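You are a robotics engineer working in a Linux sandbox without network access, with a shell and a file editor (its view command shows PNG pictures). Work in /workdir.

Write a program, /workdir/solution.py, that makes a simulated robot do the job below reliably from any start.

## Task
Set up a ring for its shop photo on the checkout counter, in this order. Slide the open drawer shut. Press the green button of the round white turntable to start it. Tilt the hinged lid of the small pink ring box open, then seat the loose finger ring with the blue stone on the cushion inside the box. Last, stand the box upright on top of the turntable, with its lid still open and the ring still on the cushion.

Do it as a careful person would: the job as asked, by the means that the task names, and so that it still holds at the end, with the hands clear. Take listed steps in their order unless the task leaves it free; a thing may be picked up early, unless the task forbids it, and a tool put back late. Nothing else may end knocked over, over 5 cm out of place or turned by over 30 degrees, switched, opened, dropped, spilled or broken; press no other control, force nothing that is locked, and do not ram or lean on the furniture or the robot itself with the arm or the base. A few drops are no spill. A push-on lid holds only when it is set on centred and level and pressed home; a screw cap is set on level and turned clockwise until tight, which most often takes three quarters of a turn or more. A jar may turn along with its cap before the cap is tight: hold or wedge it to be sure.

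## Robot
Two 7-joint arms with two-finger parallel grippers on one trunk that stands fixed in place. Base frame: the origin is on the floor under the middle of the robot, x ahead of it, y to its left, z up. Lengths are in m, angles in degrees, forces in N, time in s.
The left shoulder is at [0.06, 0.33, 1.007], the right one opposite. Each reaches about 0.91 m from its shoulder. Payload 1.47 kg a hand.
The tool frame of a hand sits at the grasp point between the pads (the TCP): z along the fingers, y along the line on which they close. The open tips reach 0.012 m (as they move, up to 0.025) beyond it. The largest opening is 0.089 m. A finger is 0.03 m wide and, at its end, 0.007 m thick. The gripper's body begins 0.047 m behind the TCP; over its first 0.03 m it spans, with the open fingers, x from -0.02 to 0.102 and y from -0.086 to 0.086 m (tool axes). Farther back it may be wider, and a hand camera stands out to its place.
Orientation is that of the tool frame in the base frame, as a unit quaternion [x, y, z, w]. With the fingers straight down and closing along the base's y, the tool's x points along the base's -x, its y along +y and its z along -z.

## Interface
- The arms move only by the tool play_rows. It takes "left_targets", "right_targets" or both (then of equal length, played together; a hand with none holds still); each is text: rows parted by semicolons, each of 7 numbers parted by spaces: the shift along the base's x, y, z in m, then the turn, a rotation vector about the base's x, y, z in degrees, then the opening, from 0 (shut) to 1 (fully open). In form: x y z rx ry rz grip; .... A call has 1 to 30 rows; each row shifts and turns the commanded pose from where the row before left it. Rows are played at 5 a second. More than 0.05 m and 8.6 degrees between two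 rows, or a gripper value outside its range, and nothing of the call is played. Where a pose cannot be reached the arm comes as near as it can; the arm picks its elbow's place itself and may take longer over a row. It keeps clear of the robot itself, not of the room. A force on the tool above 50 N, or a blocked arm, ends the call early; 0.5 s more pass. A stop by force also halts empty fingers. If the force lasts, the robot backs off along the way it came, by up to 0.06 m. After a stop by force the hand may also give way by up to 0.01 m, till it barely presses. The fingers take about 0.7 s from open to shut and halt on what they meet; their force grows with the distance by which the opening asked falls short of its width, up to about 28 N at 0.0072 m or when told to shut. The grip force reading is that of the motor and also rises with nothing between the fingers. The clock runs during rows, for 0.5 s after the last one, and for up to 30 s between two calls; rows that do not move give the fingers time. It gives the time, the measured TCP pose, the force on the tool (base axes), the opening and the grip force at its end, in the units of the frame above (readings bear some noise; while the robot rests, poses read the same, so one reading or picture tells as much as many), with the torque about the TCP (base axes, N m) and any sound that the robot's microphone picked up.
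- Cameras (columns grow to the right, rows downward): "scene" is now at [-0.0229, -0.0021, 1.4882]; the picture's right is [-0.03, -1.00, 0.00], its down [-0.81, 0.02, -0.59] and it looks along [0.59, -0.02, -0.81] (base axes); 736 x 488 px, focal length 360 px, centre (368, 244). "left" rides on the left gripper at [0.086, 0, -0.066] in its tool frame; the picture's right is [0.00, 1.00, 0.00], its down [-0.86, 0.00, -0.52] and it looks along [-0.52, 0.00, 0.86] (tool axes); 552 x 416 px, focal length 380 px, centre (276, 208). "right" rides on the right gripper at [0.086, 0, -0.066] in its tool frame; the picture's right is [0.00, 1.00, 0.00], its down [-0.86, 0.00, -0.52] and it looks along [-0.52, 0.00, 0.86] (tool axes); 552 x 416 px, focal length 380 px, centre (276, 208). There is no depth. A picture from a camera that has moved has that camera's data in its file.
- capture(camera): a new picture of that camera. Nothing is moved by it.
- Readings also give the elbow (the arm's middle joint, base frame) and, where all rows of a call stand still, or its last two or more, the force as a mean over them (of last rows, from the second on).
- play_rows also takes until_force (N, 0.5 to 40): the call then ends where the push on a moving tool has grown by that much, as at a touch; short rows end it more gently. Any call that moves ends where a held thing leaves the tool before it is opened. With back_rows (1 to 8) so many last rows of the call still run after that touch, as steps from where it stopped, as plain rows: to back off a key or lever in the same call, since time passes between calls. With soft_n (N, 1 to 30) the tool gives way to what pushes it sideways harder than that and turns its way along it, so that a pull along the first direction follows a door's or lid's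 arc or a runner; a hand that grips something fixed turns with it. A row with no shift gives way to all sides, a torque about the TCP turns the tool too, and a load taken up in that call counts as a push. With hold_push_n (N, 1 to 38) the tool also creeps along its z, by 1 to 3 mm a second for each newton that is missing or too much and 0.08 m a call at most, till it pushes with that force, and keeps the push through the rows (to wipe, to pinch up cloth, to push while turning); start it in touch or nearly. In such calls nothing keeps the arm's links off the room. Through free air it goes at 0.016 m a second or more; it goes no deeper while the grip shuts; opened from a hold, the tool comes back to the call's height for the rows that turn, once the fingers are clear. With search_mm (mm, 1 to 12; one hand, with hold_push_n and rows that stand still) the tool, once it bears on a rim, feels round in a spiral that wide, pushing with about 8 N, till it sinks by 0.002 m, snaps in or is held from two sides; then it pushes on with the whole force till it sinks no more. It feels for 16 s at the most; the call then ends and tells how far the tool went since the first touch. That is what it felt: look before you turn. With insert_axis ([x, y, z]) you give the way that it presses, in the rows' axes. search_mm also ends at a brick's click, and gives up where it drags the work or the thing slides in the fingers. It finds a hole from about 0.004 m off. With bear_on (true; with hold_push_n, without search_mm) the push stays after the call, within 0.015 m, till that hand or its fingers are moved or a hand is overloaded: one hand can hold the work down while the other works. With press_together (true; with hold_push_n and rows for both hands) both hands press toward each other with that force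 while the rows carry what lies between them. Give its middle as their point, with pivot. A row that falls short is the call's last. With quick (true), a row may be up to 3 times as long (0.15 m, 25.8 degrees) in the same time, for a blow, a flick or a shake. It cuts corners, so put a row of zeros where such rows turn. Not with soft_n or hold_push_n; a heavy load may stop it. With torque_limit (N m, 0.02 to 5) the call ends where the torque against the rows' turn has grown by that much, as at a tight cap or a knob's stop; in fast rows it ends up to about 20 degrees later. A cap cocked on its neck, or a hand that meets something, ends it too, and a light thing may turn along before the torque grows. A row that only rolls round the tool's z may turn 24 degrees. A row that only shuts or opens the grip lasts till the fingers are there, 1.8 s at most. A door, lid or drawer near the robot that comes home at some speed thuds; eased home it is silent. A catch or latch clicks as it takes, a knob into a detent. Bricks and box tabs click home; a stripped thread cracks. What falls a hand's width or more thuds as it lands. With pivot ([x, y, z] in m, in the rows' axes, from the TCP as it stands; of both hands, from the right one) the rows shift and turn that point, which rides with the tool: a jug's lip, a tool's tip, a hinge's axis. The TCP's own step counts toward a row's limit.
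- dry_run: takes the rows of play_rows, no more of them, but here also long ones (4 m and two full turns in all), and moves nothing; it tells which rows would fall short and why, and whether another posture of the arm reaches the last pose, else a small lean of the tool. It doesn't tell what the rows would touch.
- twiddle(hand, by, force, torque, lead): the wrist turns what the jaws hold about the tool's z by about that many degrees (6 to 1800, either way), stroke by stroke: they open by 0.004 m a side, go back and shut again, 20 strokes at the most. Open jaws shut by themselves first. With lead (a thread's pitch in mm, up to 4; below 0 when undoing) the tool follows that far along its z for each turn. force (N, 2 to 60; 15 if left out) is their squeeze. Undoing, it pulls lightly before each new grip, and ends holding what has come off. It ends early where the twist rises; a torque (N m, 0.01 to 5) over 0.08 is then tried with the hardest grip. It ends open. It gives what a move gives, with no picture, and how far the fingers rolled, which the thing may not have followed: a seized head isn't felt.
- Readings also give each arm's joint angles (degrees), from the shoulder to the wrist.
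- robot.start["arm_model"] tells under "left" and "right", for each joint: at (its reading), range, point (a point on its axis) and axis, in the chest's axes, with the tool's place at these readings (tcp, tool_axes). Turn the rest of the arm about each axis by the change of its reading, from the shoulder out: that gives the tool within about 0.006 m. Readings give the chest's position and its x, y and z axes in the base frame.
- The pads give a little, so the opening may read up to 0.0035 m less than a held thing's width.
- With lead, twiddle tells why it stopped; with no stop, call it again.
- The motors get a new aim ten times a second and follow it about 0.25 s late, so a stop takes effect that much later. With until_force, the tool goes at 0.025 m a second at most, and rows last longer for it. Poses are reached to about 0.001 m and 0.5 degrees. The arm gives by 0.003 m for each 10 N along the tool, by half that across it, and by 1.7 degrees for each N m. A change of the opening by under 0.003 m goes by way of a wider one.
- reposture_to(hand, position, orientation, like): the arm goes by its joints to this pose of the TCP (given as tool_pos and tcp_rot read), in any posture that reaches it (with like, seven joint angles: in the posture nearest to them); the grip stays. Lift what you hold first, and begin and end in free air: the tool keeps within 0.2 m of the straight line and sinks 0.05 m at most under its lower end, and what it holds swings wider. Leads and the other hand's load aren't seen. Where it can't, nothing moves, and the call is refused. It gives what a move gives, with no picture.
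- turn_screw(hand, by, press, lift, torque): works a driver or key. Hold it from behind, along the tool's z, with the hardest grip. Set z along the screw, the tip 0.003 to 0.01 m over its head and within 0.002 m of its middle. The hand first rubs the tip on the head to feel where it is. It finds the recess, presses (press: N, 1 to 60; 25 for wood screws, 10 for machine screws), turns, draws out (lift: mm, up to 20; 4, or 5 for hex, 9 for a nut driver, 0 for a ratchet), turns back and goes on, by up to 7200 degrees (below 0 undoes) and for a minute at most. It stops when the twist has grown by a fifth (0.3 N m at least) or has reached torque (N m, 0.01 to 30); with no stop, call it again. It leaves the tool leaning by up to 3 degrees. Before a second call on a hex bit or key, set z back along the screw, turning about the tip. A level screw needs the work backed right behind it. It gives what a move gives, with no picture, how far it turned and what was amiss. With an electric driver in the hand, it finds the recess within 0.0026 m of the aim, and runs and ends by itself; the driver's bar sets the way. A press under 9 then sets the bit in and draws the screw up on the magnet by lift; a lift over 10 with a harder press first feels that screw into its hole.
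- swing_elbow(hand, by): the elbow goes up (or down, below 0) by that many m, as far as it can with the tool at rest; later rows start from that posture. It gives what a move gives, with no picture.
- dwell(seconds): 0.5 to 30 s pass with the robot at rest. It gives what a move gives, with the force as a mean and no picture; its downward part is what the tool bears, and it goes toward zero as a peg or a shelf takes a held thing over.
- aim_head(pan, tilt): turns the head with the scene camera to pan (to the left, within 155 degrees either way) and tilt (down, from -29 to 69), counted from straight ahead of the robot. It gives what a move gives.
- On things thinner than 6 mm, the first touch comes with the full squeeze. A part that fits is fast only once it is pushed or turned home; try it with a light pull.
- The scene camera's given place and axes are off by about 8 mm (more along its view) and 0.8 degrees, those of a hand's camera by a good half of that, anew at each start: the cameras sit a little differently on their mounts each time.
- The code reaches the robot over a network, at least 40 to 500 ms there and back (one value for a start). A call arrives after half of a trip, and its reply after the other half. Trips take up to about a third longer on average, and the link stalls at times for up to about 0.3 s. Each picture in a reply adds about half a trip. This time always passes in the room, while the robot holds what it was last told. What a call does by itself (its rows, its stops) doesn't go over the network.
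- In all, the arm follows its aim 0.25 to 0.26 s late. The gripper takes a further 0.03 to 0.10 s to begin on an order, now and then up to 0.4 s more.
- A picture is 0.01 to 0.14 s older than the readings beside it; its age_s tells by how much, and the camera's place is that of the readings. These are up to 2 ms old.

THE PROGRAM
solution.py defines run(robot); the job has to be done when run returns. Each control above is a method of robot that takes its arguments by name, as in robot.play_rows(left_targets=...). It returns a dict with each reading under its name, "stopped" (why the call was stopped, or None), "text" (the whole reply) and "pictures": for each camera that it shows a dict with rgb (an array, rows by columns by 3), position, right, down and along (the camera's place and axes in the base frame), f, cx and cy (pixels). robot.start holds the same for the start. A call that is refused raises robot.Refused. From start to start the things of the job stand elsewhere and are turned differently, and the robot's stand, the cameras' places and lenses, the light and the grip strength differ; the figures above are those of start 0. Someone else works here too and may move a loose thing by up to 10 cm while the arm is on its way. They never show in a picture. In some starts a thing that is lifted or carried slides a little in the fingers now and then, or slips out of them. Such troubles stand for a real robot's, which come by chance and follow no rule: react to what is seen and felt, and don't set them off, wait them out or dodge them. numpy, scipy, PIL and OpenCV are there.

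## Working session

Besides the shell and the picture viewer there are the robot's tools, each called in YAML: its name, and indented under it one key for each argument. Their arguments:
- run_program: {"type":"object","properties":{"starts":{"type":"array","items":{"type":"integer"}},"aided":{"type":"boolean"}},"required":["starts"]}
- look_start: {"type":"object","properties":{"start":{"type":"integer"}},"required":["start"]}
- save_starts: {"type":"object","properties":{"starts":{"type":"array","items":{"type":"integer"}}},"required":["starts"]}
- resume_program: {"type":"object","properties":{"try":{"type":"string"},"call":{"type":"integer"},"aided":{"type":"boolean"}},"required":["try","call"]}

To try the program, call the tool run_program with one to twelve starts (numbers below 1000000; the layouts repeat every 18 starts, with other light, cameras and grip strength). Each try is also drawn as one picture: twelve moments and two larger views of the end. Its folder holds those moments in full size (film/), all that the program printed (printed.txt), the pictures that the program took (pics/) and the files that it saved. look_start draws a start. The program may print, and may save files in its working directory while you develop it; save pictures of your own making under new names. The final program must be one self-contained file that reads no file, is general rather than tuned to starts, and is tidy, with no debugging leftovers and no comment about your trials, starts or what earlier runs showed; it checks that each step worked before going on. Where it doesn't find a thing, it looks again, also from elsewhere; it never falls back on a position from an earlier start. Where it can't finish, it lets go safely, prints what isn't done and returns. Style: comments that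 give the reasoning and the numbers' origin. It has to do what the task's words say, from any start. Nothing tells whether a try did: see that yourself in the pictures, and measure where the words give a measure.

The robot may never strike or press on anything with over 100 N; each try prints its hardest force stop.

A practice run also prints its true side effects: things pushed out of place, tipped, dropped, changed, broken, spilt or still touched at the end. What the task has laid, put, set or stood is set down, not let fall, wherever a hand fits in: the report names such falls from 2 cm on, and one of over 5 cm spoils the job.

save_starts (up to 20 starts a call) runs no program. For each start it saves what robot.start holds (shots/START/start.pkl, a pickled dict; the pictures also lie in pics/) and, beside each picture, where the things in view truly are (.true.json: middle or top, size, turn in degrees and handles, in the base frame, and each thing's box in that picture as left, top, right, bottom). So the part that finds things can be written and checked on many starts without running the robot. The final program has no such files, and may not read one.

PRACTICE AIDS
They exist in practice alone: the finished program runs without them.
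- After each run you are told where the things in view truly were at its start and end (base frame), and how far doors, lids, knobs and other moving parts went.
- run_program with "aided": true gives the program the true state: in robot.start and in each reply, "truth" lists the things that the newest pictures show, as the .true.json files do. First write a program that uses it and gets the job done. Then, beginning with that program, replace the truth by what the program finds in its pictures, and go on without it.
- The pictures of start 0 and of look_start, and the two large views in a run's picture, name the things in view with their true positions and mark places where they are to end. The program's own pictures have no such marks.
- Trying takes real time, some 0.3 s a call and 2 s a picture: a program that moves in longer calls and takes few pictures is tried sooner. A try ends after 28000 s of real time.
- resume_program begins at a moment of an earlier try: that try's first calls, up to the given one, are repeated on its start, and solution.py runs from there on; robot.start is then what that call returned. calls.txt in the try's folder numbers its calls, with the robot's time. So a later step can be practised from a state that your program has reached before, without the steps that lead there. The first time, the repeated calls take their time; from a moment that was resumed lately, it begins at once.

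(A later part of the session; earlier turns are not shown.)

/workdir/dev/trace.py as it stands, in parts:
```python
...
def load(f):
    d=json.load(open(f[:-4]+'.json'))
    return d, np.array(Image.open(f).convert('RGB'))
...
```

```bash
cd /workdir && python - <<'E'
import glob, numpy as np, json, sys
from PIL import Image, ImageDraw
starts=[900016,900017,900018,900019,900020,900021,54007,72011,180013,360005,450009,630014]
W=Image.new('RGB',(4*320,4*320))
for k,s in enumerate(starts):
    f=sorted(glob.glob(f'runs/024_start{s}/pics/*_right.png'))[-1]
    im=Image.open(f).convert('RGB').crop((276-130,170-130,276+130,170+130)).resize((320,320),Image.LANCZOS)
    ImageDraw.Draw(im).text((3,3),f'{s} {f.split("/")[-1]}',fill=(255,0,0))
    W.paste(im,((k%4)*320,(k//4)*320))
for k,s in enumerate([900017,900019,900020,630014]):
    f=sorted(glob.glob(f'runs/024_start{s}/film/*.png'))[-1]
    im=Image.open(f).convert('RGB'); a=np.array(im).astype(int)
    sub=a[90:220,220:380]; white=(sub.min(axis=2)>0.9*np.percentile(sub.min(axis=2),99))
    import cv2
    w=cv2.blur(white.astype(np.float32),(41,31)); y,x=np.unravel_index(w.argmax(),w.shape); x+=220; y+=90
    c=im.crop((x-36,y-46,x+36,y+26)).resize((320,320),Image.LANCZOS)
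    ImageDraw.Draw(c).text((3,3),f'{s} end, head',fill=(255,255,0))
    W.paste(c,(k*320,960))
W.save('pics/end024.png')
E
timeout 500 python dev/trace.py runs/024_start* | awk '/^runs/ || $2+0>50 || $3+0>50' | grep -v 'h0.33' | sed 's/ lid[0-9]*//; s/dn1.00//' | cut -c1-80
```

```text
runs/024_start180013
  c 18    52s h0.30  box 0.494 0.128 f33 ring 0.611 -0.127
  c 20    57s h0.25 
  c 32    83s h0.24  box 0.496 0.125 f-56
  c 44   112s h0.24  box 0.462 0.081 f-149
  c 54   132s h0.13 dn0.86
  c 60   144s h0.24  box 0.468 0.084 f30
  c 73   179s h0.24  box 0.466 0.082 f30
  c 83   199s h0.13 dn0.87
  c 91   213s h0.24  box 0.470 0.083 f30
  c107   245s h0.24  box 0.476 0.087 f30
  c110   251s h0.30  ring 0.612 -0.128
  c112   258s h0.19 dn0.86
  c120   276s h0.19 dn0.86
  c126   287s h0.24  box 0.476 0.087 f30
runs/024_start360005
  c 22    55s h0.25  ring 0.471 -0.042
  c 34    79s h0.24  box 0.476 0.101 f66
  c 46   106s h0.23  box 0.465 0.081 f30
  c 56   124s h0.13 dn0.86
  c 62   134s h0.23  box 0.467 0.082 f29
  c 74   165s h0.23  box 0.465 0.080 f30
  c 84   183s h0.13 dn0.87
  c 93   197s h0.23  box 0.473 0.084 f30
  c109   226s h0.24  box 0.478 0.089 f29 ring 0.469 -0.041
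  c111   230s h0.30  box 0.478 0.089 f29 ring 0.470 -0.042
  c113   234s h0.19 dn0.86
  c120   247s h0.19 dn0.86
  c126   258s h0.24  box 0.478 0.089 f29
runs/024_start450009
  c 21    52s h0.30  ring 0.412 0.034
  c 23    56s h0.26  ring 0.413 0.036
  c 36    82s h0.24  box 0.382 0.153 f113
  c 48   114s h0.23  box 0.417 -0.083 f29 ring 0.411 0.035
  c 58   132s h0.13 dn0.87
  c 64   142s h0.24  box 0.419 -0.083 f29 ring 0.411 0.036
  c 77   174s h0.24  box 0.418 -0.083 f29 ring 0.411 0.036
  c 87   192s h0.13 dn0.87
  c 95   205s h0.23  box 0.423 -0.080 f29 ring 0.411 0.035
  c111   234s h0.23  box 0.429 -0.076 f28 ring 0.412 0.035
  c113   237s h0.30  box 0.430 -0.076 f28 ring 0.412 0.038
  c115   242s h0.19 dn0.86
  c122   254s h0.19 dn0.86
  c128   265s h0.23  box 0.429 -0.077 f28
runs/024_start54007
  c 21    54s h0.25 
  c 33    79s h0.24  box 0.454 -0.085 f79 ring 0.376 -0.068
  c 45   106s h0.24  box 0.430 0.031 f32 ring 0.374 -0.065
  c 55   125s h0.13 dn0.87
  c 63   138s h0.23  box 0.437 0.032 f31 ring 0.374 -0.065
  c 80   168s h0.23  box 0.443 0.035 f31 ring 0.374 -0.065
  c 82   173s h0.30  box 0.443 0.033 f32 ring 0.373 -0.069
  c 84   177s h0.19 dn0.86
  c 91   191s h0.19 dn0.86
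  c 97   202s h0.23  box 0.444 0.035 f31
runs/024_start630014
  c 20    55s h0.30  box 0.398 0.097 f35 ring 0.538 -0.087
  c 22    59s h0.26 
  c 34    86s h0.24  box 0.397 0.098 f35
  c 46   112s h0.24  box 0.407 0.102 f33
  c 56   132s h0.13 dn0.87
  c 62   144s h0.24  box 0.408 0.104 f33
  c 75   180s h0.23  box 0.409 0.104 f32
  c 85   200s h0.13 dn0.87
  c 93   214s h0.24  box 0.414 0.106 f32
  c109   246s h0.23  box 0.420 0.109 f32
  c111   251s h0.30  box 0.422 0.106 f31 ring 0.541 -0.087
  c113   256s h0.18 dn0.86
  c121   274s h0.18 dn0.86
  c127   286s h0.24  box 0.420 0.109 f32
runs/024_start72011
  c 21    52s h0.30  box 0.563 -0.132 f20 ring 0.635 -0.103
  c 23    56s h0.25 
  c 35    79s h0.23  box 0.565 -0.131 f20 ring 0.635 -0.103
  c 47   106s h0.24  box 0.564 -0.020 f27 ring 0.635 -0.103
  c 57   124s h0.13 dn0.90
  c 64   136s h0.23  box 0.565 -0.017 f27 ring 0.634 -0.103
  c 77   168s h0.24  box 0.565 -0.010 f26 ring 0.635 -0.104
  c 87   186s h0.14 dn0.92
  c 95   199s h0.24  box 0.569 -0.009 f27 ring 0.635 -0.104
  c112   229s h0.23  box 0.576 -0.006 f27 ring 0.635 -0.104
  c115   234s h0.30  box 0.576 -0.006 f26 ring 0.636 -0.102
  c117   239s h0.19 dn0.86
  c124   252s h0.19 dn0.86
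  c130   262s h0.23  box 0.576 -0.007 f27
runs/024_start900016
  c 20    54s h0.25  ring 0.499 0.043
  c 22    58s h0.24  ring 0.499 0.044
  c 34    87s h0.26  box 0.482 -0.064 f32 ring 0.498 0.043
  c 46   113s h0.23  ring 0.493 0.036
  c 54   129s h0.23  ring 0.494 0.036
  c 56   133s h0.23  ring 0.494 0.032
  c 68   161s h0.23  ring 0.494 0.035
  c 78   180s h0.13 dn0.86
  c 84   190s h0.24  ring 0.493 0.035
  c 97   223s h0.23  ring 0.493 0.035
  c107   242s h0.13 dn0.87
  c115   255s h0.23  box 0.473 -0.077 f29 ring 0.493 0.035
  c131   284s h0.23  box 0.480 -0.076 f28 ring 0.494 0.035
  c133   288s h0.30  box 0.481 -0.071 f26 ring 0.494 0.042
  c135   294s h0.18 dn0.86
  c142   308s h0.19 dn0.86
  c148   319s h0.23  box 0.480 -0.076 f28
runs/024_start900017
  c 19    54s h0.30  box 0.521 0.099 f-165
  c 21    59s h0.30  box 0.525 0.102 f16 ring 0.492 -0.154
  c 23    65s h0.25  box 0.523 0.101 f105
  c 35    93s h0.24  box 0.525 0.096 f-75
  c 47   127s h0.23  box 0.514 0.021 f25
  c 57   148s h0.13 dn0.87
  c 65   164s h0.23  box 0.516 0.024 f26
  c 81   197s h0.23  box 0.522 0.028 f26
  c 83   202s h0.30  box 0.522 0.030 f25 ring 0.492 -0.153
  c 85   208s h0.18 dn0.85
  c 92   223s h0.18 dn0.85
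  c 98   236s h0.23  box 0.522 0.028 f26
runs/024_start900018
  c 19    51s h0.30  box 0.486 0.045 f123
  c 21    56s h0.30  ring 0.672 -0.127
  c 23    60s h0.25 
  c 35    87s h0.24  box 0.485 0.043 f122
  c 47   116s h0.24  box 0.515 0.017 f27
  c 57   136s h0.13 dn0.87
  c 63   148s h0.24  box 0.516 0.016 f27
  c 75   182s h0.24  box 0.516 0.016 f28
  c 85   202s h0.13 dn0.87
  c 94   218s h0.23  box 0.522 0.020 f27
  c109   247s h0.23  box 0.527 0.022 f26
  c111   252s h0.30  ring 0.675 -0.127
  c113   258s h0.18 dn0.86
  c121   275s h0.19 dn0.86
  c127   287s h0.24  box 0.528 0.022 f26
runs/024_start900019
  c 20    55s h0.30  box 0.353 0.142 f12 ring 0.610 -0.081
  c 22    59s h0.25 
  c 35    87s h0.23  box 0.361 0.140 f13
  c 47   114s h0.23  box 0.415 0.123 f35
  c 57   134s h0.13 dn0.87
  c 65   148s h0.23  box 0.418 0.127 f35
  c 81   180s h0.24  box 0.423 0.134 f35
  c 83   185s h0.30  ring 0.606 -0.081
  c 85   191s h0.19 dn0.86
  c 93   208s h0.19 dn0.85
  c 99   220s h0.24  box 0.422 0.134 f36
runs/024_start900020
  c 20    53s h0.26  box 0.430 -0.020 f-89
  c 32    77s h0.23  box 0.436 -0.017 f1
  c 44   100s h0.23  box 0.432 -0.019 f32
  c 54   118s h0.13 dn0.87
  c 62   130s h0.23  box 0.435 -0.018 f31
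  c 78   158s h0.23  box 0.442 -0.013 f32
  c 80   163s h0.30  ring 0.729 -0.102
  c 82   166s h0.30  ring 0.728 -0.097
  c 84   171s h0.21 dn0.96
  c 92   186s h0.20 dn0.94
  c 98   196s h0.24  box 0.442 -0.013 f32
runs/024_start900021
  c 21    54s h0.25  ring 0.532 0.149
  c 33    78s h0.23  box 0.496 -0.124 f29
  c 45   105s h0.23  box 0.482 -0.082 f30
  c 55   124s h0.13 dn0.87
  c 63   136s h0.23  box 0.489 -0.076 f30
  c 79   164s h0.24  box 0.495 -0.070 f29
  c 81   169s h0.30  ring 0.532 0.151
  c 83   173s h0.20 dn0.93
  c 90   187s h0.20 dn0.93
  c 96   198s h0.24  box 0.495 -0.070 f29
```

View /workdir/pics/end024.png

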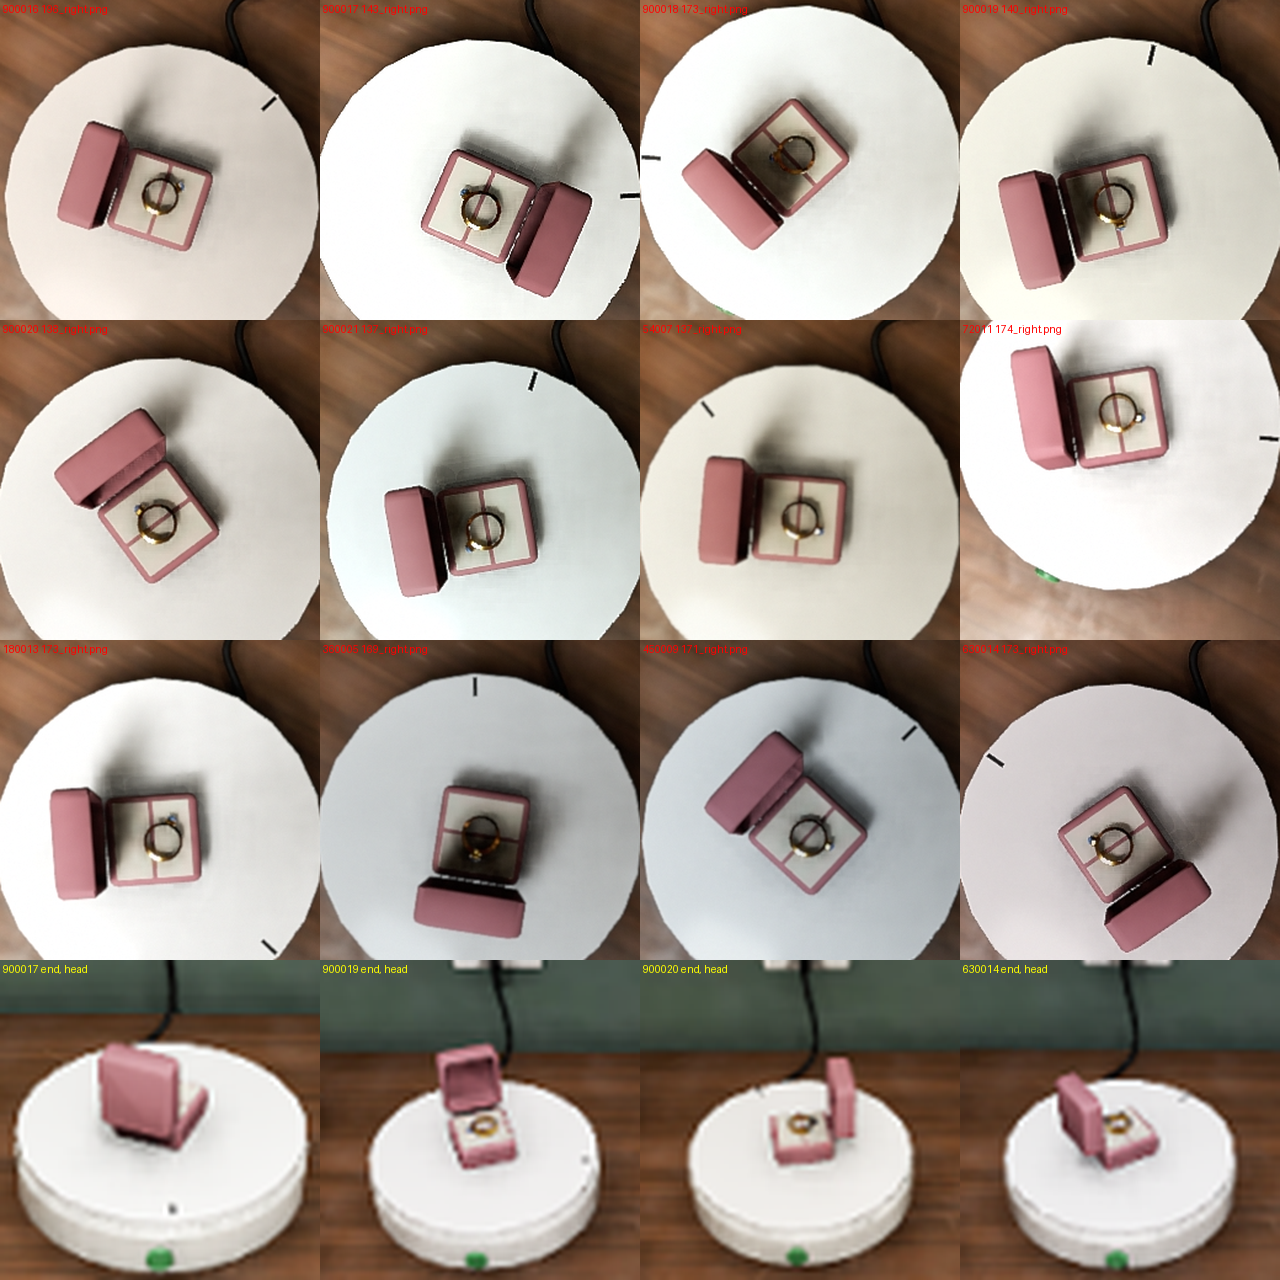

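```bash
cd /workdir && python - <<'E'
import glob, json, numpy as np
from PIL import Image, ImageDraw
tiles=[]
for run,calls in (('runs/024_start900016',(22,46,54,56,68)),('runs/023_start226',(33,41,43))):
    caps=[l.split() for l in open(run+'/calls.txt') if 'capture' in l]
    fs=[f for f in sorted(glob.glob(run+'/pics/*.png')) if not f.split('/')[-1].startswith('000')]
    for c,f in zip(caps,fs):
        if int(c[0]) in calls:
            d=json.load(open(f[:-4]+'.json')); im=Image.open(f).convert('RGB').resize((368,277))
            ImageDraw.Draw(im).text((3,3),f"{run[-6:]} call {c[0]} {c[1]}s cam {d['position'][:2]}",fill=(255,255,0)); tiles.append(im)
W=Image.new('RGB',(368*4,277*2))
for k,t in enumerate(tiles): W.paste(t,((k%4)*368,(k//4)*277))
W.save('pics/m.png')
E
sed -n 44,58p runs/024_start900016/calls.txt; cmp solution.py dev/final.py && cmp solution.py runs/024_start630014/solution.py && cmp solution.py runs/023_start220/solution.py && echo same
```

```text
44 109.3 s capture
45 112.7 s play_rows
46 112.9 s capture
47 116.5 s play_rows
48 118.4 s play_rows
49 121.5 s play_rows
50 123.0 s play_rows
51 124.4 s play_rows
52 126.5 s play_rows
53 129.2 s play_rows
54 129.3 s capture
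55 132.9 s play_rows
56 133.1 s capture
57 138.9 s play_rows
58 140.8 s play_rows
same
```

View /workdir/pics/m.png

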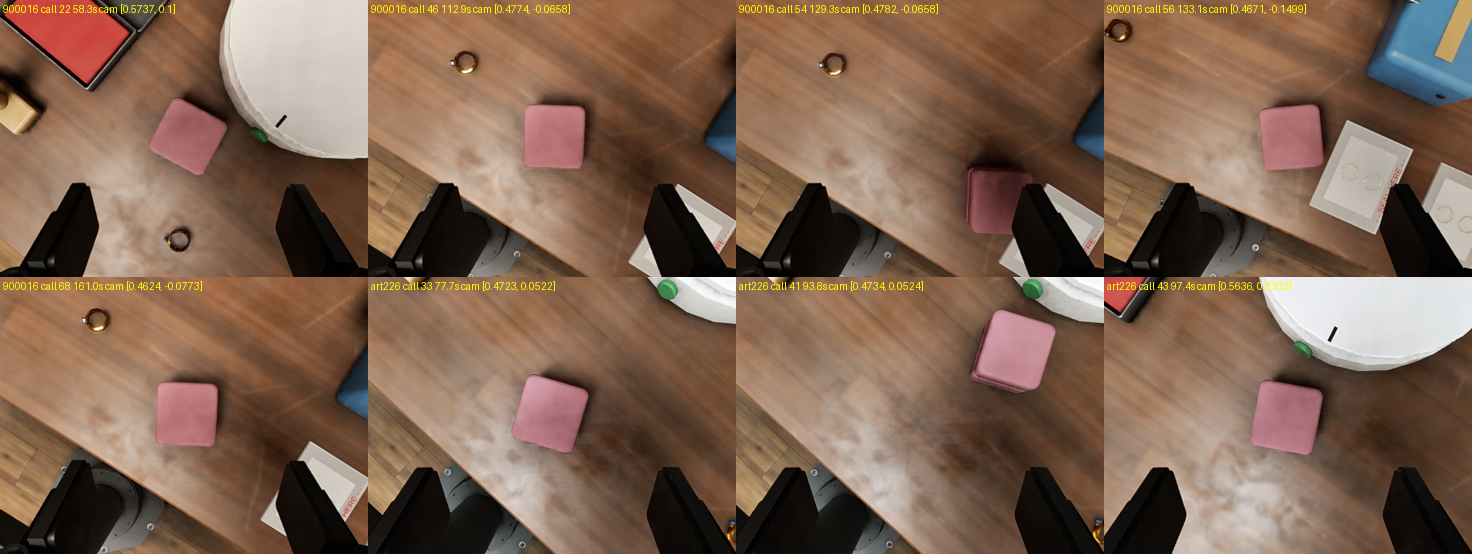

